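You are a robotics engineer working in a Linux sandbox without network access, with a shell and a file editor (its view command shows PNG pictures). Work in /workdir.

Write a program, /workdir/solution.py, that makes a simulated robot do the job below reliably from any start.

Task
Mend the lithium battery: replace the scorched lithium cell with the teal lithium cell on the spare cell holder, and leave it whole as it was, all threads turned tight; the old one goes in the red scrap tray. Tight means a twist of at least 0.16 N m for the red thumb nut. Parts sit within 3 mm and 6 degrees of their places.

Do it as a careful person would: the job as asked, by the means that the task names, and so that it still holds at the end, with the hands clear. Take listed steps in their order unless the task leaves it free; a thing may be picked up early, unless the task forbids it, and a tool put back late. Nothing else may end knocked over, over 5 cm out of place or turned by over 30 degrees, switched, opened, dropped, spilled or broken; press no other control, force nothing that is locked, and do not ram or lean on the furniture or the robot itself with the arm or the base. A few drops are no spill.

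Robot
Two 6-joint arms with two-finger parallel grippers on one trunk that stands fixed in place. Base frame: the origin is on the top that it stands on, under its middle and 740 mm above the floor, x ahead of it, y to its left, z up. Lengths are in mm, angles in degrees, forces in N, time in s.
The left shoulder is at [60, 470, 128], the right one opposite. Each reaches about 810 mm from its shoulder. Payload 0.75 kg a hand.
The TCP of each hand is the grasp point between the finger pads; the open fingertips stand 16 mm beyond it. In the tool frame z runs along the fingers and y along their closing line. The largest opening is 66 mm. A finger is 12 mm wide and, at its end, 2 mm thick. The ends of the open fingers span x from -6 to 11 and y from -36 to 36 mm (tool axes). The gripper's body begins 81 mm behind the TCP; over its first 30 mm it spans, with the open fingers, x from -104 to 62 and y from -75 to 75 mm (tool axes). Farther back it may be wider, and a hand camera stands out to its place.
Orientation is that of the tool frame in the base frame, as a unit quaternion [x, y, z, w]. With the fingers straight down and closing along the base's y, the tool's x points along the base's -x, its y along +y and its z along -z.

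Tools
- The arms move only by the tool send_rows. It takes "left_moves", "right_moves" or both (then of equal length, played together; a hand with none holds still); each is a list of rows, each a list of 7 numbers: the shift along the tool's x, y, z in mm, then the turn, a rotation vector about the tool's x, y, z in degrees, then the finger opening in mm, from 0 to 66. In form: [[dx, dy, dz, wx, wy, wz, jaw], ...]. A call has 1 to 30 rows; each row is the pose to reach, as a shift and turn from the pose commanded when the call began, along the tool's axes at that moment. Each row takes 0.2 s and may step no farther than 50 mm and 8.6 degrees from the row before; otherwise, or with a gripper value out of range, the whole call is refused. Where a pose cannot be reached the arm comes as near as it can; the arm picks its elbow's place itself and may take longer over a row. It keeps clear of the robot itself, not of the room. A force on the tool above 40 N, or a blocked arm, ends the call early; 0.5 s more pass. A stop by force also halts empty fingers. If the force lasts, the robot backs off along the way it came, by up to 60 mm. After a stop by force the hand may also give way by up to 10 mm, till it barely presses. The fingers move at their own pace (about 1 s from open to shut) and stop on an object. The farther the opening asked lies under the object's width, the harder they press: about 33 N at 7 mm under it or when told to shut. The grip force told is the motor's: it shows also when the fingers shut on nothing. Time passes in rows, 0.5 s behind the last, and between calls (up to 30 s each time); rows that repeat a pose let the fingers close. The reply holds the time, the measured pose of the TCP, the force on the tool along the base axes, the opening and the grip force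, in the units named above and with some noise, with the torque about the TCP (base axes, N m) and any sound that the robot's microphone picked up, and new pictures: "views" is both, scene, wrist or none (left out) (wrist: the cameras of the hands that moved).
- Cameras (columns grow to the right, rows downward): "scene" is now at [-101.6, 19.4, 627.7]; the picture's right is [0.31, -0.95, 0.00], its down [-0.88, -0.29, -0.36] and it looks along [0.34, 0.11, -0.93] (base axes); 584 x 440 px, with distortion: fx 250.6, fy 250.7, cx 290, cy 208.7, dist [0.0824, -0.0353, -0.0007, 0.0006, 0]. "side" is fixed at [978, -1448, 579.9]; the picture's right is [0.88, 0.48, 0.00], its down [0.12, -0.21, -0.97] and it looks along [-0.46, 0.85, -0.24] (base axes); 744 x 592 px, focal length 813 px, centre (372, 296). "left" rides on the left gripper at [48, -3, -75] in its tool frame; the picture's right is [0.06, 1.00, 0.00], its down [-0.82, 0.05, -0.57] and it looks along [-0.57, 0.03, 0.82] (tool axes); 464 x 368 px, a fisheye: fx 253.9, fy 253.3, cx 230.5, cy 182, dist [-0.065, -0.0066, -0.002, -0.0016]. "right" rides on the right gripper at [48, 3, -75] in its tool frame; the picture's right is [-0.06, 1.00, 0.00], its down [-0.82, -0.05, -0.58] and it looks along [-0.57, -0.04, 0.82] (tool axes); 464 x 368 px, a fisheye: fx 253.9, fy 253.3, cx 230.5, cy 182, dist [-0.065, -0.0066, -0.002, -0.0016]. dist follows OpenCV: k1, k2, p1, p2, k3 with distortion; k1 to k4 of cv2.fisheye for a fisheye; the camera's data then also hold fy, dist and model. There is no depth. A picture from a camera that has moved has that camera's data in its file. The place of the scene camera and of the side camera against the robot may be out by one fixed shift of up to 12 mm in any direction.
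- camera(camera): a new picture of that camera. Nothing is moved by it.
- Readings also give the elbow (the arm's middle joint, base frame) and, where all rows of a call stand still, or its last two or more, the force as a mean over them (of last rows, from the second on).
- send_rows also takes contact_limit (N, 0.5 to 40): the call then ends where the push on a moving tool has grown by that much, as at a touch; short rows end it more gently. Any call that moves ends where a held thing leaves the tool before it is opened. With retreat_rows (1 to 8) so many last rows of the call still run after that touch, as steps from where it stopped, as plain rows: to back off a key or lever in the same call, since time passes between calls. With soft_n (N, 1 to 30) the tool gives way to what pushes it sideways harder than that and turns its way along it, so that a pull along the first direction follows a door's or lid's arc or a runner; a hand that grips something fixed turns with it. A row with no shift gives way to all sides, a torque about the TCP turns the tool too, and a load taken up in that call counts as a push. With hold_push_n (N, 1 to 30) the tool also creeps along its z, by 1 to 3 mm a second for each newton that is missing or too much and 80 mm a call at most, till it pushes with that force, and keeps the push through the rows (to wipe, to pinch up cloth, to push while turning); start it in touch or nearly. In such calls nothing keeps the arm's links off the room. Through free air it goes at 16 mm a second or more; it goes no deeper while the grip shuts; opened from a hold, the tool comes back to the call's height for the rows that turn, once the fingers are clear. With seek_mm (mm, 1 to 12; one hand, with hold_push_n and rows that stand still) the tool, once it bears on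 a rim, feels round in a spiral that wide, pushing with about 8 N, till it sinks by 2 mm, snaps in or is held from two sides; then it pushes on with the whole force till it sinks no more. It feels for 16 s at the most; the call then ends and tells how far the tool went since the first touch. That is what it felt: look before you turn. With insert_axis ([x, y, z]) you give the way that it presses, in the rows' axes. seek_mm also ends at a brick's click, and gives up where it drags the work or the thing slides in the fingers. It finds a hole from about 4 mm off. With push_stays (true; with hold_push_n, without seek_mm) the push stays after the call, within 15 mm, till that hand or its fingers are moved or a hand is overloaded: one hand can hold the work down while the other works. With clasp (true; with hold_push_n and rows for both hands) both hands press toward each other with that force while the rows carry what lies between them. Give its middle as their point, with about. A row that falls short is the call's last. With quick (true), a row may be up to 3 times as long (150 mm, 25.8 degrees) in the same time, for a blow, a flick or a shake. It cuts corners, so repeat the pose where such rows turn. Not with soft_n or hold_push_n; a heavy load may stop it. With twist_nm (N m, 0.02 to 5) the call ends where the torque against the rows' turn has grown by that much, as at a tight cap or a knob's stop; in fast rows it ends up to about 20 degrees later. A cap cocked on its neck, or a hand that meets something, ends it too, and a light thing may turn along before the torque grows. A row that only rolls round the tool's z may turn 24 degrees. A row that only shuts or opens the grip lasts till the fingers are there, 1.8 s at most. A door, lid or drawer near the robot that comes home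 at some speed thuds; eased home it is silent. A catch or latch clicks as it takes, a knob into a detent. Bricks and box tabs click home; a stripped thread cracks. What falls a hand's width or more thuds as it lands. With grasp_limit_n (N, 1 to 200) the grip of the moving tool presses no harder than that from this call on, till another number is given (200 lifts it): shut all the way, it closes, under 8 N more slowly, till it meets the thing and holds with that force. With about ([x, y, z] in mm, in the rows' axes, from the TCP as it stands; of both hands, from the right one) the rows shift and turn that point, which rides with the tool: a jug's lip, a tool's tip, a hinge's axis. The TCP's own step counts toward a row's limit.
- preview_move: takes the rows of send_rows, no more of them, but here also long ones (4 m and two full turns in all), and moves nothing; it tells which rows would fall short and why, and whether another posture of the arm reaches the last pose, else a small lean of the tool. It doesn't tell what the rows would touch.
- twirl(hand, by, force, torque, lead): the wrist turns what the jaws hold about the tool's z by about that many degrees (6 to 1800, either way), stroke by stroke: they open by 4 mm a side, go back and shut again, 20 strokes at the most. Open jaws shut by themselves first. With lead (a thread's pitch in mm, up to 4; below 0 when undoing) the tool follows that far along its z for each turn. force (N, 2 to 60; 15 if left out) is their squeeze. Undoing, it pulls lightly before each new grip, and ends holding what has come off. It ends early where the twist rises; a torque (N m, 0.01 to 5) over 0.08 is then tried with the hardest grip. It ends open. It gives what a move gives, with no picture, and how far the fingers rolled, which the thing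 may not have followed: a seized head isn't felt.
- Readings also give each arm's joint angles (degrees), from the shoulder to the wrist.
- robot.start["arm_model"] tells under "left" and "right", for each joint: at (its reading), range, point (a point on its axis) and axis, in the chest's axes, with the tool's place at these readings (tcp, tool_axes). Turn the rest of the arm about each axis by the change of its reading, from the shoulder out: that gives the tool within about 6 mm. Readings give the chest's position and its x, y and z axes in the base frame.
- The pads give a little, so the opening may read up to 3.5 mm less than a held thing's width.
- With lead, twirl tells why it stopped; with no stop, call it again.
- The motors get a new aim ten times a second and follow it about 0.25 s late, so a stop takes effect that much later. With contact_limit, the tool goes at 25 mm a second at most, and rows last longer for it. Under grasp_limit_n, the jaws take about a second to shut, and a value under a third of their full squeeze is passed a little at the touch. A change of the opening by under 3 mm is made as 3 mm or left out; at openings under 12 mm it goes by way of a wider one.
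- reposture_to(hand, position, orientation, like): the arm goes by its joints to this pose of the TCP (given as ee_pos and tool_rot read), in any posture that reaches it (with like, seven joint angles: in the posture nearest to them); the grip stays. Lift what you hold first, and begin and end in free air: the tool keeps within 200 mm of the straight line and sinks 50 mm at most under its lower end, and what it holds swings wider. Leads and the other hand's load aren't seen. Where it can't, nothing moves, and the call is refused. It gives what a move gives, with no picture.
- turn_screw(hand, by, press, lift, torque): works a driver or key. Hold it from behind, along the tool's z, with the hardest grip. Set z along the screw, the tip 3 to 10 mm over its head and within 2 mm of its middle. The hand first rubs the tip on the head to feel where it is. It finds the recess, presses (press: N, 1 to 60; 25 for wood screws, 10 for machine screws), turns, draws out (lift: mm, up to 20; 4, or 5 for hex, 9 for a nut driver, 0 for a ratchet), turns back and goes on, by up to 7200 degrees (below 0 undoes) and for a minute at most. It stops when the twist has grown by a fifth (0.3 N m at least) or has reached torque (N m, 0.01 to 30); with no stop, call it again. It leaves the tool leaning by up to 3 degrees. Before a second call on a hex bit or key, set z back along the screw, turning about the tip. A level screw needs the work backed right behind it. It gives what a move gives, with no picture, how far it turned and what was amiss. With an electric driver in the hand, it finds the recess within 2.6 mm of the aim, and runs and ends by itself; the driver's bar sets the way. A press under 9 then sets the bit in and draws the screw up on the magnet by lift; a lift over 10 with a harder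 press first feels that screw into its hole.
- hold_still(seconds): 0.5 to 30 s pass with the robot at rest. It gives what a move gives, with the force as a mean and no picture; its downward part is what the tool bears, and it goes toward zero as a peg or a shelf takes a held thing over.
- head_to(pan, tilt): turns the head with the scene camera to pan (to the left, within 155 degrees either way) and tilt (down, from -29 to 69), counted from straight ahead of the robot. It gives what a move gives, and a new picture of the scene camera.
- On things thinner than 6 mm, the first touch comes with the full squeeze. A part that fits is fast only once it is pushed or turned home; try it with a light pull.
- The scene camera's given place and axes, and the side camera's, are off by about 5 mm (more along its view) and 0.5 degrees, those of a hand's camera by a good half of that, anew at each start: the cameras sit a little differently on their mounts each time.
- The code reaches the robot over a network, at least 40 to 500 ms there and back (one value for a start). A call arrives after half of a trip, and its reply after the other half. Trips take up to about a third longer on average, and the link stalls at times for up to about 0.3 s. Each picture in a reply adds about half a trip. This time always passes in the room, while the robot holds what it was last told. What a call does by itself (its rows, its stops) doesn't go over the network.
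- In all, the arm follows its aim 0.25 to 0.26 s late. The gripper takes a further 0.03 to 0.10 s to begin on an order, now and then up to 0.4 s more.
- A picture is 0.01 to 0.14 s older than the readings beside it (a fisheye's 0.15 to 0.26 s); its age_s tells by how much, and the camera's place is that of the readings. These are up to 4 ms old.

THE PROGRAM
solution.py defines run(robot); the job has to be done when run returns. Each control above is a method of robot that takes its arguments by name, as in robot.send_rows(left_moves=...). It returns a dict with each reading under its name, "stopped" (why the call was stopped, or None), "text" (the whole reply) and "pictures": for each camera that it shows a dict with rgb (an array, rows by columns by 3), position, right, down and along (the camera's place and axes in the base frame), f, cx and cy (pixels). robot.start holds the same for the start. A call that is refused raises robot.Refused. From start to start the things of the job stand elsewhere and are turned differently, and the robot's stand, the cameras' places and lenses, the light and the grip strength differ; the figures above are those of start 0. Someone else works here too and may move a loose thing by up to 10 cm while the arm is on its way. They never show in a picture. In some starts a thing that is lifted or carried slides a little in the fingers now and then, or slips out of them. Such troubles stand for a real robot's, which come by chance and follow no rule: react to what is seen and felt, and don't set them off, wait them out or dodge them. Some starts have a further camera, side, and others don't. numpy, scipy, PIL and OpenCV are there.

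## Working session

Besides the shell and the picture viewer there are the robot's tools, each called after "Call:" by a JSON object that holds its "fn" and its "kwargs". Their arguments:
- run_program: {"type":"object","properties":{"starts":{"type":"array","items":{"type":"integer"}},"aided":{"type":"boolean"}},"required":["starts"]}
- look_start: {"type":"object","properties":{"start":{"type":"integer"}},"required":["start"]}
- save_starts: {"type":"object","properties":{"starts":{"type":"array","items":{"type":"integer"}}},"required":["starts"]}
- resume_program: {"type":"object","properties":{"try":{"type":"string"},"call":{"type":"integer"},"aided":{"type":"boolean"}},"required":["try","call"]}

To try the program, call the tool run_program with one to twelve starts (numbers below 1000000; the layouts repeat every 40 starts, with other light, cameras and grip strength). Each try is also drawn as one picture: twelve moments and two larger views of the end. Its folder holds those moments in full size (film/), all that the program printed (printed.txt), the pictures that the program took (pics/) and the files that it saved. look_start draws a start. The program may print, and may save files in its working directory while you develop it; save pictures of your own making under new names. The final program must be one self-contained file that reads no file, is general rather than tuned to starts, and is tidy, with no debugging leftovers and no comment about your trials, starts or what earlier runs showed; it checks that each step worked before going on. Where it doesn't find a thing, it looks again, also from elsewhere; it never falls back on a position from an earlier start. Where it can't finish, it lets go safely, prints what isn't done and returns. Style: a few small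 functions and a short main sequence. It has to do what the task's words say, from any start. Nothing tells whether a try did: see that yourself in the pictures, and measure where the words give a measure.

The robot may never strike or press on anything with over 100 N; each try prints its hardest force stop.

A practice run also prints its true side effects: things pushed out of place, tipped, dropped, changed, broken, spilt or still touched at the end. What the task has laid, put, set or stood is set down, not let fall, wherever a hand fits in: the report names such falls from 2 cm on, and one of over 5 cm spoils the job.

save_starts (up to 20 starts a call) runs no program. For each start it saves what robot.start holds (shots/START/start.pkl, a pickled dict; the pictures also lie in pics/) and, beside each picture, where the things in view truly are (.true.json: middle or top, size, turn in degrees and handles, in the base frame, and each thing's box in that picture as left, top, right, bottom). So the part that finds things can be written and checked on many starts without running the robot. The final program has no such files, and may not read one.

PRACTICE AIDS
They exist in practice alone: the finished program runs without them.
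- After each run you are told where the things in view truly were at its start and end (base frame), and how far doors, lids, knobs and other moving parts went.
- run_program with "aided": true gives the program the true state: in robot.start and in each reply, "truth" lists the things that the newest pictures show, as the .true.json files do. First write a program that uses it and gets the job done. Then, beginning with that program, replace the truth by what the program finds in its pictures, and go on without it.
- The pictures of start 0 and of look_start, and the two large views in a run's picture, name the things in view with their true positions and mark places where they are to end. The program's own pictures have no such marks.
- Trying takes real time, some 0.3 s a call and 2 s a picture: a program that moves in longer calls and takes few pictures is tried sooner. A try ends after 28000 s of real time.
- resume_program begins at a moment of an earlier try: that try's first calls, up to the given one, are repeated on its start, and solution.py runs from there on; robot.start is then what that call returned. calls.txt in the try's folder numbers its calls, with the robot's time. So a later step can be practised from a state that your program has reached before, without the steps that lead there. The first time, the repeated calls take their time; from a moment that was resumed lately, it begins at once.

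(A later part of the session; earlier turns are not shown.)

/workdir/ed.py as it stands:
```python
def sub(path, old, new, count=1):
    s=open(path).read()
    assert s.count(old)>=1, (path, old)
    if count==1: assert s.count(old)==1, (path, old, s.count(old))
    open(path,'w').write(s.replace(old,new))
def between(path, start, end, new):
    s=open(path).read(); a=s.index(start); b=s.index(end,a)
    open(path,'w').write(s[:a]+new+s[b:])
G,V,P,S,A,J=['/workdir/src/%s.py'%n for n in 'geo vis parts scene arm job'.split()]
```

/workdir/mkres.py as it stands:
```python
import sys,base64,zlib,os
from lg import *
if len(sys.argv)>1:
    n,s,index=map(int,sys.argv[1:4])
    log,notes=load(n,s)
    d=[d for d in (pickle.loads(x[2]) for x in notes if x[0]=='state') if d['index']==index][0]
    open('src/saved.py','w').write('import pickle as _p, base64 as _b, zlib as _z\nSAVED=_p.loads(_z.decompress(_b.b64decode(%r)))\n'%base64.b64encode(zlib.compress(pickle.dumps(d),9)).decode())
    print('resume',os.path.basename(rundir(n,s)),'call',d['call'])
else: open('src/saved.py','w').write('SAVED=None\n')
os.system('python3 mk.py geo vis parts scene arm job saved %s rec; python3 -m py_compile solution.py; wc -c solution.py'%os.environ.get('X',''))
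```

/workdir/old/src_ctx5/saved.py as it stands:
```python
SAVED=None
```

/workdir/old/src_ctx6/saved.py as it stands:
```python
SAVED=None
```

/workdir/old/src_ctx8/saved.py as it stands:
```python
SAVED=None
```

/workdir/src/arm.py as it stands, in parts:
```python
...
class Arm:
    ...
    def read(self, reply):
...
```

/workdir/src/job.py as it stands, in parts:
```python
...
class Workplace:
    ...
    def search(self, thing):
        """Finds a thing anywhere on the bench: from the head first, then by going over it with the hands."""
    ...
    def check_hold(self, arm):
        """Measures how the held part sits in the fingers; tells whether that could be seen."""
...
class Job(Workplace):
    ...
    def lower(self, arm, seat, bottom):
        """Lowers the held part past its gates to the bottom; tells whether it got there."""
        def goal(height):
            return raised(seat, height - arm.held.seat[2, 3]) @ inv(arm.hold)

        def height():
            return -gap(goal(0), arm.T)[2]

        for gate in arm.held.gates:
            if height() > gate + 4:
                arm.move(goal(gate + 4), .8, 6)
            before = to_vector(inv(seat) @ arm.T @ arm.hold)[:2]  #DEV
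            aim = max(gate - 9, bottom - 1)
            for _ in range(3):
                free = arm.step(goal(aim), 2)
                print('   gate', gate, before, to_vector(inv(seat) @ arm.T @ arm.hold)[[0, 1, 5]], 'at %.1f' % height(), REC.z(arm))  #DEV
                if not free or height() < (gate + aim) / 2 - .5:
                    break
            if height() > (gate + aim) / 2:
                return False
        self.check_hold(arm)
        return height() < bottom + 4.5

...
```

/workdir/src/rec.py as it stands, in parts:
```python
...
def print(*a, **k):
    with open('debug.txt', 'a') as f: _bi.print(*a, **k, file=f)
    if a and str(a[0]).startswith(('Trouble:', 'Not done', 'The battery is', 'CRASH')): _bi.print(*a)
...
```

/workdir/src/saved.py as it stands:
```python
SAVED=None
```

```bash
cd /workdir && sed -n 280,375p src/job.py
```

```text
            options = options[norm(options - place) > 60]
        yaws, away = np.arange(0, 360, 20), options[:, :2] - arms[0].shoulder
        room = np.stack([self.bench.room(options[:, None] + apply(flat(yaw=yaw), points)) for yaw in yaws], 1)
        score = np.minimum(room, 26) - abs(wrap(yaws + yaw_of(rest @ grasps[0]) - bearing(away)[:, None])) / 40
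        strain = np.interp(norm(away), [230, 275, 480, 580], [8, 4, 7.5, 15])
        score -= (norm(options - self.battery.T[:3, 3]) / 60 + strain)[:, None]
        for i, j in np.argwhere(room > 6)[np.argsort(-score[room > 6])]:
            T = flat(*options[i], yaws[j]) @ rest
            if all(arms[0].joints_for(T @ grasp, 12) is not None for grasp in grasps):
                print('   spot', part.name, arms[0].side, options[i], yaws[j], room[i, j], '%.1f' % score[i, j])  #DEV
                return score[i, j], T
        return -99, None

    def hover(self, arm, part, grasps):
        """Goes over a part; gives the best grasp, leaning just enough to miss the robot itself, and that lean."""
        places, arm.jaw = [self.place(part)] + [self.battery.T @ part.seat] * (part in self.layers), 66
        for grasp in sorted(grasps, key=lambda grasp: -sum(self.rate(arm, T @ grasp) for T in places))[:2]:
            self.travel(arm, self.place(part) @ grasp @ pose((25, 0, 0)))
            self.sight(arm, part, 25)
            for lean in (0, 15, -15, 32, -32):
                leaning = grasp @ pose((-lean / 6, 0, 0), (0, lean, 0))
                body = apply(self.place(part) @ leaning, BODY)
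                clear = not lean or self.bench.room(body) > -10 and body[:, 2].min() > 10
                if lean: print('   lean', lean, self.bench.room(body), body[:, 2].min())  #DEV
                if part.T is None or clear and arm.reaches(raised(part.T, -5) @ leaning):
                    return leaning, lean
        raise Trouble('the %s is out of reach' % part.name)

    def approach(self, arm, part, grasps):
        """Brings the open fingers round a part; gives the lean of the hand."""
        def goal(above):
            return raised(self.place(part), above) @ grasp

        grasp, lean = self.hover(arm, part, grasps)
        arm.jaw = part.opening
        arm.move(arm.within_reach(goal(32)), 2.5)
        self.sight(arm, part, 5)
        arm.move(goal(14), 1.5, 12)
        arm.move(goal(0), 1.5, 8)
        return lean

    def draw_up(self, arm, height):
        """Lifts the held part straight up until its foot is at that height."""
        start, foot = arm.T, (arm.T @ arm.hold)[2, 3]
        if arm.held is self.hood and 50 < foot < 70:
            # The board can cling to the hood's sleeves; it comes loose slowly and has to do so on the posts.
            arm.step(raised(start, 72 - foot), 6)
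            arm.rest(25, 25)
        arm.step(arm.within_reach(raised(start, height - foot)), 6)

    def take(self, arm, part, grasps=None):
        """Closes the fingers on a part and draws it straight up, off its guides."""
        lean = self.approach(arm, part, grasps or part.grasps())
        T = self.unscrew(arm, part) if part in self.nuts and part.T is None else self.place(part)
        arm.grip(0)
        if abs(arm.width - part.width) > 5:
            raise Trouble('the fingers have missed the %s' % part.name, None if part.T is None else part)
        height = part.gates[0] + 8 if part.T is None else T[2, 3] + 25
        part.T, arm.held, arm.hold = T, part, inv(arm.T) @ T
        self.restack()
        self.draw_up(arm, height)
        self.check_hold(arm)
        if lean:
            raise Trouble('the %s has to be taken again with the hand upright' % part.name)

    def bring(self, part, target):
        """Gets a part into a hand that reaches the target too, by way of the bench if need be; gives that arm."""
        if part is self.spare and part.lies():
            self.stand_up(part)
        places = np.array([self.place(part)[:3, 3] + [0, 0, part.grip + (80 if part.T is None else 30)], target])
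        arm = min(self.arms, key=lambda arm: arm.excess(places).max())
        if arm.excess(places).max() > 0:
            giver, arm = sorted(self.arms, key=lambda arm: arm.excess(places[0]))
            self.survey()
            self.take(giver, part)
            self.park(giver, arm)
        self.take(arm, part)
        return arm

    def let_go(self, arm, part, T):
        part.T, arm.held = T, None
        self.restack()
        arm.grip(part.opening)
        arm.step(arm.within_reach(raised(arm.T, 32)), 10)

    def set_down(self, arm, T):
        """Puts what an arm holds into a pose on the bench; a place where that fails is not tried again."""
        if T is None:
            raise Trouble('there is no room to put the %s down' % arm.held.name)
        self.shunned.append(T[:3, 3])
        self.travel(arm, T @ inv(arm.hold))
        arm.move(raised(T, 20) @ inv(arm.hold), 4)
        self.check_hold(arm)
        arm.move(raised(T, 6) @ inv(arm.hold), 2.5, 8)
        arm.step(raised(T, -1) @ inv(arm.hold), 3)
        self.let_go(arm, arm.held, T)
```

```bash
cd /workdir && cat src/arm.py
```

```text
from scene import *
# ---------------------------------------------------------------- the arms

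JOINTS, CLEARANCE, FOLDED, TIGHT = [0, 1, 3, 4, 5, 6], 130, 200, .16
PRESS = 6  # Aiming this far below a gripped nut keeps the light battery from turning along.
MOUNT = {'left': pose((47.6, -2.8, -75.3), (-28.07, -26.44, 83.62)),
         'right': pose((47.5, 2.75, -75.3), (-26.86, -28.52, 90.2))}
FRICTION = np.array([.12, .9, .35, .1, .12, .12])
FINGER_EDGES = np.array([[[-12.8, 0, -50.6], [-2.07, 0, 13.2]], [[-.15, 0, 16.15], [6.5, 0, 16.15]],
                         [[8.32, 3.6, 14.6], [14.46, 9.81, -10]]])
FINGER_RIM = np.array([[-18, 0, -70], [-2.5, -1, 17], [9, -1, 18], [9, 4, 18], [15, 11, -7], [18, 32, -25],
                       [22, 60, -50]])
DOWN = pose(turn=(0, 180, 0))


class Trouble(Exception):
    """A step that did not work, with the thing that has to be looked for, if any."""

    def __init__(self, message, thing=None):
        super().__init__(message)
        self.thing = thing


class Arm:
    """An arm whose joint errors are learnt from its camera and whose friction is learnt from its readings."""

    def __init__(self, robot, side):
        self.robot, self.side, self.jaw, self.held = robot, side, 66, None
        model, chest = robot.start['arm_model'][side], np.array(robot.start['chest position'])
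        zero, limits, points, axes = (np.array(model[key])[JOINTS] for key in ('at', 'range', 'point', 'axis'))
        self.tool = frame(model['tcp'] + chest, Rotation.from_matrix(np.transpose(model['tool_axes'])).as_matrix())
        self.signs = np.sign([axes[0, 2], 1, 1, 1, 1, axes[5] @ self.tool[:3, 2]])
        self.points, self.axes, self.zero = points + chest, unit(axes) * self.signs[:, None], zero * self.signs
        self.limits = np.sort(limits * self.signs[:, None])
        self.limits[3], self.limits[4, 0] = (-55, 55), 15
        self.errors, self.mount = np.zeros(8), MOUNT[side]
        self.shoulder = self.points[0, :2]
        self.home = flat(230, .8 * self.shoulder[1], 330, -20 * np.sign(self.shoulder[1])) @ DOWN
        self.sag, self.doubt = np.zeros(6), 4
        self.read(robot.start)
        self.command = self.nominal(self.q)

    def chain(self, q):
        """The tool's pose at these true joint angles and its rates of change with them."""
        T, axes, points = np.eye(4), [], []
        for axis, point, angle in zip(self.axes, self.points, q - self.zero):
            axes.append(T[:3, :3] @ axis)
            points.append(apply(T, point))
            turn = pose(turn=axis * angle)
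            T = T @ frame(point - apply(turn, point), turn[:3, :3])
        T = T @ self.tool
        return T, np.c_[np.radians(np.cross(axes, T[:3, 3] - points)), axes].T

    def nominal(self, q):
        return self.chain(q)[0]

    def bend(self, q, errors):
        """How far the joints truly are from their readings: offsets, and give under the arm's weight."""
        lever = self.chain(q)[1][2, 1:3] - [-7, -5]
        return errors[:6] + np.r_[0, errors[6:] * lever, 0, 0, 0]

    def actual(self, q, errors=None):
        return self.nominal(q + self.bend(q, self.errors if errors is None else errors))

    def solve(self, goal, q, bent=True):
        for _ in range(25):
            T, rates = self.chain(q + bent * self.bend(q, self.errors))
            miss = gap(goal, T)
            if abs(miss).max() < .01:
                return q
            step = np.linalg.solve(rates.T @ rates + 1e-4 * np.eye(6), rates.T @ miss)
            q = q + step * min(1, 25 / abs(step).max())
        return None

    def joints_for(self, goal, margin=8):
        """Joint angles, elbow up and clear of their limits, for a pose of the tool; None if out of reach."""
        q = np.array([bearing(goal[:2, 3] - self.shoulder), 0, 90, 0, 90, 0])
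        q[5] = to_vector(inv(self.nominal(q)) @ goal)[5]
        q = self.solve(goal, q)
        if q is not None:
            q[5] = wrap(q[5])
            if (q > self.limits[:, 0] + margin).all() and (q < self.limits[:, 1] - margin).all():
                return q
        return None

    def excess(self, place):
        """How far a place lies beyond the reach of the upright hand."""
        return norm(place[..., :2] - self.shoulder) - np.sqrt(600 ** 2 - (place[..., 2] + 72) ** 2)

    def within_reach(self, goal, nearest=0):
        """The pose nearest to the goal that is within reach, and no nearer than that to the shoulder."""
        away = goal[:2, 3] - self.shoulder
        return pose((*unit(away) * (max(nearest - norm(away), 0) - max(self.excess(goal[:3, 3]), 0)), 0)) @ goal

    def reaches(self, goal):
        """Whether the hand gets to a pose without meeting the robot itself."""
        q = self.joints_for(goal, 1)
        if q is None:
            return False
        row = [*map(float, to_vector(inv(self.command) @ self.nominal(q))), 50.]
        return 'would fall short' not in self.robot.preview_move(**{self.side + '_moves': [row]})['text']

    def read(self, reply):
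        side = self.side
        told = frame(reply[side + '_ee_pos'], Rotation.from_quat(reply[side + '_tool_rot']).as_matrix())
        angles = np.array(reply[side + '_joint angles'])[JOINTS] * self.signs
        T, rates = self.chain(angles)
        trust = np.array([1, 1, 1, .5, .5, .5])
        slopes, misses = np.r_[rates * trust[:, None], np.eye(6) * .5], np.r_[gap(told, T) * trust, np.zeros(6)]
        self.q = angles + np.linalg.lstsq(slopes, misses, rcond=None)[0]
        self.T, self.width, self.reply = self.actual(self.q), reply[side + '_width'], reply
        return reply

    def send(self, aims, **options):
        """Sends joint aims as rows, in as many steps and calls as they need."""
        poses = [self.command]
        for aim in aims:
            last = poses[-1]
            v = to_vector(inv(last) @ self.nominal(aim))
            count = int(max(norm(v[:3]) / 45, norm(v[3:]) / 8.3)) + 1
            poses += [last @ to_pose(v * (i + 1) / count) for i in range(count)]
        for first in range(1, len(poses), 20):
            if not self.rows([to_vector(inv(self.command) @ T) for T in poses[first:first + 20]], **options):
                return False
        return True

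    def path(self, goal, q1, stride):
        """Joint angles along the straight line to the goal, bent round the mast and the shoulder."""
        count = int(max(norm(goal[:3, 3] - self.T[:3, 3]) / stride, abs(q1 - self.q).max() / 7.5)) + 1
        places, angles = np.linspace(self.T[:3, 3], goal[:3, 3], count + 1), np.linspace(self.q, q1, count + 1)
        for middle, radius in ((0, 170), (self.shoulder, 220)):
            away = places[:, :2] - middle
            places[:, :2] += unit(away) * np.maximum(min(radius, *norm(away[[0, -1]])) - norm(away), 0)[:, None]
        way = [self.solve(frame(place, self.actual(q)[:3, :3]), q) for place, q in zip(places[1:-1], angles[1:-1])]
        return [q for q in way if q is not None] + [q1]

    def step(self, goal, stride=12, **options):
        """One straight move: each joint is led by its friction and then left at rest."""
        q1 = self.joints_for(goal, 1)
        if q1 is None:
            raise Trouble('the %s arm cannot reach %s' % (self.side, goal[:3, 3].round()))
        if abs(q1 - self.q)[1] < .3:
            q1 = self.spare_shoulder(q1)
        way = np.array([self.q] + self.path(goal, q1, stride))
        lead = np.clip(np.diff(way, axis=0) * (len(way) - 1) / .15, -1, 1) * FRICTION
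        led = way[1:] + lead
        if not self.send(np.array([way[0] + lead[0], *led, led[-1], q1]) + self.sag, **options):
            return False
        REC.notes.append(('step', len(REC.log) - 1, self.side, way[0], q1, self.q, self.sag.copy(), gap(goal, self.T)))  #DEV
        self.sag = self.sag + self.doubt / (self.doubt + 1) * np.clip(q1 - self.q, -1.5, 1.5)
        self.doubt = self.doubt / (self.doubt + 1) + .1 + norm(q1 - way[0]) / 30
        return True

    def spare_shoulder(self, q):
        """Angles for the same place that leave the shoulder, the stickiest joint, where it is."""
        rates = self.chain(q)[1] * np.array([[1], [1], [1], [.3], [.3], [.3]])
        back = self.q[1] - q[1]
        return q + np.insert(np.linalg.lstsq(np.delete(rates, 1, 1), -rates[:, 1] * back, rcond=None)[0], 1, back)

    def rows(self, rows, **options):
        """Sends rows of shift and turn with the present opening; tells whether they ran to their end."""
        moves = [[*map(float, row), float(self.jaw)] for row in rows]
        self.read(self.robot.send_rows(**{self.side + '_moves': moves}, **options))
        whole = not self.reply['stopped'] and 'out of reach' not in self.reply['text']
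        if whole:
            self.command = self.command @ to_pose(np.array(rows[-1], float))
        else:
            print('   STOP', str(self.reply['stopped'])[:120], [l for l in self.reply['text'].split('\n') if 'out of reach' in l])  #DEV
            self.command, self.doubt = self.nominal(self.q), 2
        if self.held and self.width < self.held.width - 6:
            raise Trouble('the %s has slipped out of the fingers' % self.held.name, self.held)
        return whole

    def roll(self, angle, jaw, pace=23.5, press=0, **options):
        """Sets the fingers, then turns the wrist alone (above 0 clockwise), aiming by press below its place."""
        first, self.jaw = [(0, 0)] * (jaw != self.jaw), jaw
        turns = np.linspace(0, angle, int(abs(angle) / pace) + 2)[:28]
        rows = first + [(press, turn) for turn in turns] + [(0, turns[-1])]
        return self.rows([[0, 0, down, 0, 0, turn] for down, turn in rows], **options)

    def leeway(self, sense):
        """How far the wrist can turn on in that sense."""
        told = self.reply.get(self.side + " joints allow a turn about the tool's z of", (360, 360))
        return max(0, min(160 - sense * self.q[5], abs(told[int(sense < 0)]) - 5))

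    def twist(self):
        """The torque of the wrist's motor, in N m."""
        return -self.nominal(self.q)[:3, 2] @ self.reply[self.side + '_moment']

    def tighten(self, drag):
        """Grips and turns in small steps; gives the twist, less the drag, that two of them reached."""
        self.grip(0)
        twists, width = [0, 0], self.width
        self.rows([[0, 0, PRESS, 0, 0, 0]] * 2)
        while sorted(twists)[-2] < 1.55 * TIGHT and len(twists) < 13 and self.roll(7, 0) and self.width > width - 1.3:
            twists.append(self.twist() - drag)
        print('   tighten drag %.2f' % drag, np.array(twists[2:]) * 100, 'Fz %.0f' % self.reply[self.side + '_wrist_force'][2], width, self.width)  #DEV
        self.rows([[0, 0, -PRESS, 0, 0, 0]] * 2)
        return sorted(twists)[-2]

    def move(self, goal, within=4, stride=30):
        """Goes to the goal and corrects until the tool is that near."""
        for allowance in (0, 0, 0, 0, 0, 2.5):
            if not self.step(goal, stride):
                break
            if norm(gap(goal, self.T) * [1, 1, .6, .7, .7, 1]) < within + allowance:
                return
        raise Trouble('the %s hand does not get to %s' % (self.side, goal[:3, 3].round()))

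    def bend_elbow(self):
        """Folds a stretched arm by its joints, since rows can stick there."""
        T = self.nominal(self.q + [0, -17, 30, 0, -13, 0])
        place, turn = T[:3, 3].tolist(), Rotation.from_matrix(T[:3, :3]).as_quat().tolist()
        angles = list(self.reply[self.side + '_joint angles'])
        self.read(self.robot.reposture_to(hand=self.side, position=place, orientation=turn, like=angles))
        self.command = T

    def travel(self, goal):
        """Goes over everything on the bench, and ends upright above the goal."""
        def over(T):
            height = max(T[2, 3], CLEARANCE + (self.held.grip if self.held else 20))
            outward = bearing(T[:2, 3] - self.shoulder)
            yaw = outward + np.clip(wrap(yaw_of(T) - outward), -163, 163)
            return self.within_reach(flat(*T[:2, 3], height, yaw) @ DOWN, FOLDED)

        if self.q[2] < 21:
            self.bend_elbow()
        if over(self.T)[2, 3] > self.T[2, 3] + 15:
            self.step(over(self.T), 30)
        self.move(over(goal), 12, 30)

    def grip(self, jaw, **options):
        self.jaw = jaw
        self.rows(np.zeros((1, 6)), **options)

    def rest(self, *spells):
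        for seconds in spells:
            self.read(self.robot.hold_still(seconds=seconds))

    def view(self):
        """A picture of the hand's camera, with the fingers masked."""
        if self.side not in self.reply['pictures'] or self.reply is self.robot.start:
            self.grip(self.jaw, views='wrist')
        view = View(self.reply['pictures'][self.side], self.T @ self.mount)
        rim = np.linspace(FINGER_RIM[:-1], FINGER_RIM[1:], 6, axis=1).reshape(-1, 3) + [0, self.width / 2, 0]
        for side in (1, -1):
            pixels = view.pixels(apply(inv(self.mount), rim * [1, side, 1]))
            corners = [[230 + side * 400, pixels[-1, 1]], [230 + side * 400, 500], [pixels[0, 0], 500]]
            cv2.fillPoly(view.mask, [np.r_[pixels, corners].astype(np.int32)], 0)
        REC.notes.append(('view', len(REC.log) - 1, self.side, REC.tag, view.T, self.T, self.mount, view.mask))  #DEV
        return view

    def find_mount(self):
        """Places the camera on the hand by the outline of the open fingers."""
        self.grip(66, views='wrist')
        view = self.view()
        points = np.linspace(FINGER_EDGES[:, 0], FINGER_EDGES[:, 1], 24, axis=1).reshape(-1, 3) + [0, 33, 0]
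        directions = np.repeat(unit(FINGER_EDGES[:, 1] - FINGER_EDGES[:, 0]), 24, 0)
        darker = np.full((144, 3), -.577)
        edges = np.r_[points, points * [1, -1, 1]], np.r_[directions, directions * [-1, 1, -1]], darker
        prior = inv(MOUNT[self.side])
        T = view.search(edges, prior @ np.array([pose(v) for v in grid(span(8, 1), span(6, 1), span(9, 3))]), 1.5)
        camera = MOUNT[self.side][:3, 3]
        edges, slack = (edges[0] - camera, *edges[1:]), [6, 6, 8, .6, .6, .6]
        T, match, _ = view.refine(lambda T: edges, prior @ pose(camera), slack, T @ pose(camera), (4, 3, 2, 1.5))
        print('mount', self.side, gap(pose(camera) @ inv(T), MOUNT[self.side]), '%.2f' % match)  #DEV
        if match < .4:
            raise Trouble('the %s camera does not show its fingers clearly' % self.side)
        self.mount = self.first_mount = pose(camera) @ inv(T)

    def calibrate(self, sights, guess, doubt):
        """Finds the joint errors from sights (joint angles, pose in the camera, weight) of a thing near the guess."""
        floor = np.diag([.3, .3, .4, .15, .15, .1]) ** 2
        roots = [np.linalg.cholesky(np.linalg.inv(np.linalg.inv(w + 1e-3 * np.eye(6)) + floor)).T for _, _, w in sights]
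        spread = [1, 1.5, 1.5, 2, 3, 2, .1, .1, .3, .3, .3, .7, .7, .7, doubt, doubt, doubt]

        def miss(x):
            thing, mount = guess @ flat(x[14], x[15], 0, x[16]), to_pose(x[8:14]) @ self.first_mount
            misses = [to_vector(inv(self.actual(q, x[:8]) @ mount @ T) @ thing) for q, T, _ in sights]
            return np.concatenate([root @ v for root, v in zip(roots, misses)] + [x / spread])

        x = least_squares(miss, np.r_[self.errors, np.zeros(9)], loss='soft_l1', f_scale=2, max_nfev=30).x
        self.errors, self.mount = x[:8], to_pose(x[8:14]) @ self.first_mount
        self.T = self.actual(self.q)
        return guess @ flat(x[14], x[15], 0, x[16]), np.sqrt(np.mean(miss(x) ** 2))
```

```bash
cd /workdir && python3 - <<'E'
from ed import *
sub(J,"""            if height() > (gate + aim) / 2:
                return False
""","""            if height() > (gate + aim) / 2:
                return arm.held not in self.nuts and self.check_hold(arm) and height() < bottom + 1
""")
E
python3 - <<'E'
import glob,re
import numpy as np
hs=[]
for f in sorted(glob.glob('runs/05[4-9]*/**/debug.txt',recursive=True)+glob.glob('runs/06*/**/debug.txt',recursive=True)):
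    L=open(f).read().split('\n')
    for i,l in enumerate(L):
        if l.strip().startswith('feel'):
            j=i+1; last=None
            while j<len(L) and L[j].strip().startswith('gate'):
                last=L[j]; j+=1
            if last:
                m=re.search(r'at ([\d.]+)',last); hs.append((float(m.group(1)),f.split('/')[1],j-i-1))
hs.sort()
print(len(hs)); print(np.percentile([h[0] for h in hs],[0,5,25,50,75,95,100])); print(hs[-12:]); print(hs[:5])
E
```

```text
123
[ 99.7 100.1 100.3 100.4 100.6 102.  104.1]
[(101.0, '057_start1040', 1), (101.0, '059_start1056', 1), (101.1, '054_start1015', 1), (101.1, '055_start1029', 1), (102.0, '054_start1017', 3), (102.0, '060_start1057', 3), (102.1, '059_start1050', 3), (102.7, '055_start1035', 3), (102.8, '054_start1017', 3), (103.0, '055_start1030', 3), (103.6, '055_start1029', 3), (104.1, '060_start1069', 3)]
[(99.7, '055_start1030', 1), (99.9, '057_start1040', 1), (100.0, '054_start1014', 1), (100.0, '055_start1033', 1), (100.0, '060_start1060', 3)]
```

```bash
cd /workdir && for r in 054_start1017 059_start1050 055_start1035 055_start1030 055_start1029 060_start1069; do echo == $r; f=$(find runs/$r -name debug.txt); grep -n -A7 "feel" $f | grep -E "gate|hold nut|feel|Trouble|STOP|stroke" | cut -c1-150 | head -24; done
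```

```text
== 054_start1017
163:   feel 0.6
164-   gate 104 [-0.1  0.1] [ 0.4 -0.6 -0.3] at 100.2 
165-   hold nut [-0.  -0.2  0.  -0.7 -0.2  0. ] z 18.7 0.72 22.6 px 0.6 
166-   stroke 1 0.0 off [-0.2 -0.3 -0.2] z 99.9 m 0.69 
168-   stroke 1 0.0 off [ 1.  -1.9 -0.2] z 99.6 m 0.67 
170-   stroke 1 0.0 off [-1.2 -2.  -0.4] z 99.2 m 0.70 
192:   feel 1.5
193-   gate 104 [-0.1  0. ] [ 0.   0.7 -0.2] at 102.8 
194-   gate 104 [-0.1  0. ] [-0.1  0.3  0.1] at 102.8 
195-   gate 104 [-0.1  0. ] [-0.2  0.3  0.1] at 102.8 
196-   hold nut [-0.4  0.3 -1.3  0.2  0.2  0. ] z 24.7 0.60 22.0 px 3.0 
198-   hold nut [ 0.3 -0.2 -0.4 -0.1 -0.1  0. ] z 25.1 0.69 22.0 px 0.3 
199:   feel 0.7
200-   gate 104 [ 0.5 -0.2] [-0.1 -0.2  0. ] at 104.0 
201-   gate 104 [ 0.5 -0.2] [-0.1  0.1  0.1] at 101.5 
202-   gate 104 [ 0.5 -0.2] [-0.1 -0.1  0.1] at 102.0 
203-   hold nut [ 0.4 -0.3 -0.3 -0.4 -0.5  0. ] z 26.1 0.73 22.0 px 0.6 
205-   hold nut [ 0.1 -0.1  0.1 -0.  -0.  -0. ] z 25.6 0.71 22.0 px 0.4 
206:   feel -0.2
207-   gate 104 [-0.1  0.1] [-0.1 -0.4  0. ] at 101.8 
208-   gate 104 [-0.1  0.1] [-0.1 -0.1  0. ] at 100.5 
209-   hold nut [ 0.4 -0.3 -0.4 -0.2 -0.4  0. ] z 26.2 0.65 22.0 px 0.6 
210-   stroke 1 0.0 off [-1.   0.3 -0.5] z 100.1 m 0.62 
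212-   stroke 1 0.0 off [-0.3  1.3 -0.3] z 99.8 m 0.56 
== 059_start1050
179:   feel -0.1
180-   gate 104 [0.1 0.1] [ 0.7 -0.1  0. ] at 102.0 
181-   gate 104 [0.1 0.1] [0.6 0.6 0.2] at 100.5 
182-   hold nut [ 1.1  0.3 -1.1 -0.  -0.1  0. ] z 19.8 0.77 22.4 px 1.5 
183-   stroke 1 0.0 off [-0.8  0.  -0.1] z 99.1 m 0.68 
185-   stroke 1 0.0 off [-1.1 -0.7  0.1] z 99.2 m 0.67 
207:   feel 0.1
208-   gate 104 [0.1 0.4] [-0.5  0.  -0.1] at 102.4 
209-   gate 104 [0.1 0.4] [-0.4  0.6 -0. ] at 102.7 
210-   gate 104 [0.1 0.4] [-0.4  0.2 -0. ] at 102.1 
211-   hold nut [ 0.7 -0.4 -0.9 -0.3 -0.4 -0. ] z 19.5 0.72 22.8 px 1.0 
213-   hold nut [ 0.1  0.   0.2 -1.  -1.2  0. ] z 18.4 0.71 22.8 px 1.1 
214:   feel -0.2
215-   gate 104 [0.1 0.3] [-0.3  0.2  0.1] at 100.3 
216-   hold nut [ 0.5 -0.2 -0.5 -0.4 -0.5 -0. ] z 19.3 0.67 22.8 px 0.6 
217-   stroke 1 0.0 off [-0.2  0.1  0.3] z 99.8 m 0.74 
219-   stroke 1 0.0 off [-0.3  1.3 -0.2] z 99.6 m 0.74 
221-   stroke 1 0.0 off [-1.7  3.4 -0.4] z 99.2 m 0.75 
== 055_start1035
149:   feel -0.7
150-   gate 104 [ 0.2 -0.2] [ 0.7  0.6 -0.1] at 102.1 
151-   gate 104 [ 0.2 -0.2] [ 0.9  0.5 -0.1] at 100.4 
152-   hold nut [ 0.2 -0.5 -0.6  0.1  0.3 -0. ] z 19.3 0.74 22.3 px 1.1 
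153-   stroke 1 0.0 off [-0.4  0.6 -0.1] z 100.0 m 0.71 
155-   stroke 1 0.0 off [-0.5 -0.6 -0.8] z 99.2 m 0.72 
179:   feel 0.4
180-   gate 104 [ 0.1 -0.2] [-0.8  0.1  0. ] at 102.5 
181-   gate 104 [ 0.1 -0.2] [-0.7 -0.1  0. ] at 103.2 
182-   gate 104 [ 0.1 -0.2] [-1.3 -0.1  0.1] at 102.7 
183-   hold nut [ 0.2 -0.1  0.1 -0.6 -0.7  0. ] z 18.3 0.67 22.8 px 0.8 
185-   hold nut [-0.3  0.2  0.8 -0.5 -0.6  0. ] z 17.6 0.71 22.8 px 0.7 
186:   feel -0.3
187-   gate 104 [-0.4  0.1] [-0.5  0.7  0. ] at 101.9 
188-   gate 104 [-0.4  0.1] [-0.3  0.4  0. ] at 101.4 
189-   gate 104 [-0.4  0.1] [-0.1  0.8 -0. ] at 100.4 
190-   hold nut [ 0.4 -0.3 -0.4 -0.6 -0.7  0. ] z 18.8 0.68 22.8 px 0.6 
191-   stroke 1 0.0 off [-0.2 -0.  -0.1] z 99.4 m 0.72 
193-   stroke 1 0.0 off [-1.9  1.  -0. ] z 99.4 m 0.70 
== 055_start1030
156:   feel -0.8
157-   gate 104 [-0.4  0. ] [-2.   0.1  0.1] at 102.9 
158-   gate 104 [-0.4  0. ] [-2.6  0.2 -0. ] at 103.0 
159-   gate 104 [-0.4  0. ] [-2.4  0.2  0. ] at 103.0 
160-   hold nut [ 1.4 -1.1 -1.6 -0.9 -1.   0. ] z 19.9 0.64 22.9 px 2.1 
162-   hold nut [ 0.2 -0.2 -0.3 -0.9 -1.1  0. ] z 20.2 0.63 22.9 px 0.8 
163:   feel -2.0
164-   gate 104 [-0.5 -0.2] [0.7 0.5 0.2] at 99.7 
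165-   hold nut [ 1.5 -1.2 -1.9 -0.1 -0.2 -0. ] z 20.1 0.74 22.7 px 2.8 
166-   stroke 1 0.0 off [1.6 0.2 0. ] z 97.3 m 0.68 
168-   stroke 1 0.0 off [ 0.1  0.5 -0.1] z 97.2 m 0.65 
170-   stroke 1 0.0 off [-0.2  0.3 -0.4] z 96.8 m 0.70 
190:   feel -0.9
191-   gate 104 [0.7 0.3] [ 0.9 -0.2 -0. ] at 100.5 
192-   hold nut [ 0.1 -0.1 -1.1 -0.1 -0.1 -0. ] z 20.7 0.67 22.2 px 1.2 
193-   stroke 1 0.0 off [-0.6  1.  -0.1] z 98.9 m 0.76 
195-   stroke 1 0.0 off [-1.2  2.1 -0.6] z 98.3 m 0.73 
197-   stroke 1 2.5 off [-1.8  3.1 -0.5] z 97.9 m 0.75 
== 055_start1029
151:   feel 0.2
152-   gate 104 [-0.2 -0.2] [-0.3  1.6 -0.2] at 101.1 
153-   hold nut [ 0.7 -0.6 -0.6 -0.6 -0.5  0. ] z 19.6 0.85 22.9 px 1.3 
154-   stroke 1 0.0 off [-0.7  0.7  0.6] z 100.4 m 0.76 
156-   stroke 1 0.0 off [-0.3  1.  -0.2] z 100.2 m 0.75 
158-   stroke 1 0.0 off [ 0.4  0.6 -0.6] z 99.7 m 0.75 
180:   feel 0.0
181-   gate 104 [-0.1 -0.4] [-0.1 -0.4  0. ] at 103.7 
182-   gate 104 [-0.1 -0.4] [-0.5 -0.4 -0.1] at 103.7 
183-   gate 104 [-0.1 -0.4] [-1.  -0.5  0.4] at 103.6 
184-   hold nut [ 0.3 -0.2  0.1 -0.5 -0.6  0. ] z 18.8 0.79 22.4 px 0.9 
186-   hold nut [-0.2  0.2  0.9  0.1  0.2 -0. ] z 18.1 0.74 22.4 px 0.8 
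187:   feel -0.6
188-   gate 104 [0.3 0.2] [0.2 1.  0.1] at 100.8 
189-   hold nut [ 0.5 -0.3 -0.2 -0.3 -0.3 -0. ] z 18.8 0.74 22.1 px 1.1 
190-   stroke 1 0.0 off [-0.5  1.  -0.3] z 99.6 m 0.63 
192-   stroke 1 0.0 off [-0.4  0.5 -0.2] z 99.5 m 0.67 
194-   stroke 1 0.0 off [ 0.7  0.9 -0.7] z 98.8 m 0.65 
== 060_start1069
149:   feel -0.1
150-   gate 104 [-0.5  0. ] [-0.4  0.8 -0.1] at 101.7 
151-   gate 104 [-0.5  0. ] [ 0.3  0.9 -0.1] at 100.3 
152-   hold nut [ 0.4 -0.3 -0.5 -0.4 -0.5 -0. ] z 18.9 0.73 22.7 px 0.5 
153-   stroke 1 0.0 off [ 0.1  0.  -0.2] z 99.8 m 0.75 
155-   stroke 1 0.0 off [ 0.3 -1.3 -0.5] z 99.3 m 0.68 
179:   feel -0.0
180-   gate 104 [-0.3 -0.2] [-0.8 -0.3  0. ] at 104.2 
181-   gate 104 [-0.3 -0.2] [-1.2 -0.3 -0.2] at 104.1 
182-   gate 104 [-0.3 -0.2] [-1.5 -0.4  0.1] at 104.1 
183-   hold nut [ 0.4 -0.2 -0.2 -0.  -0.1 -0. ] z 19.9 0.66 22.7 px 0.9 
185-   hold nut [ 0.3 -0.1 -0.1  0.3  0.6 -0. ] z 19.8 0.72 22.7 px 1.3 
186:   feel -0.3
187-   gate 104 [0.3 0.6] [0.3 0.7 0. ] at 100.5 
188-   hold nut [ 0.3 -0.2 -0.4 -0.1 -0.  -0. ] z 20.3 0.67 22.7 px 0.3 
189-   stroke 1 0.0 off [-0.2 -0.1 -0.1] z 100.4 m 0.69 
191-   stroke 1 0.0 off [-1.6  0.8 -0.5] z 99.9 m 0.64 
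193-   stroke 1 0.0 off [-2.7  1.4 -0.4] z 99.6 m 0.64 
```

```bash
cd /workdir && python3 mkres.py && python3 -m py_compile solution.py
```

```text
73554 solution.py
```

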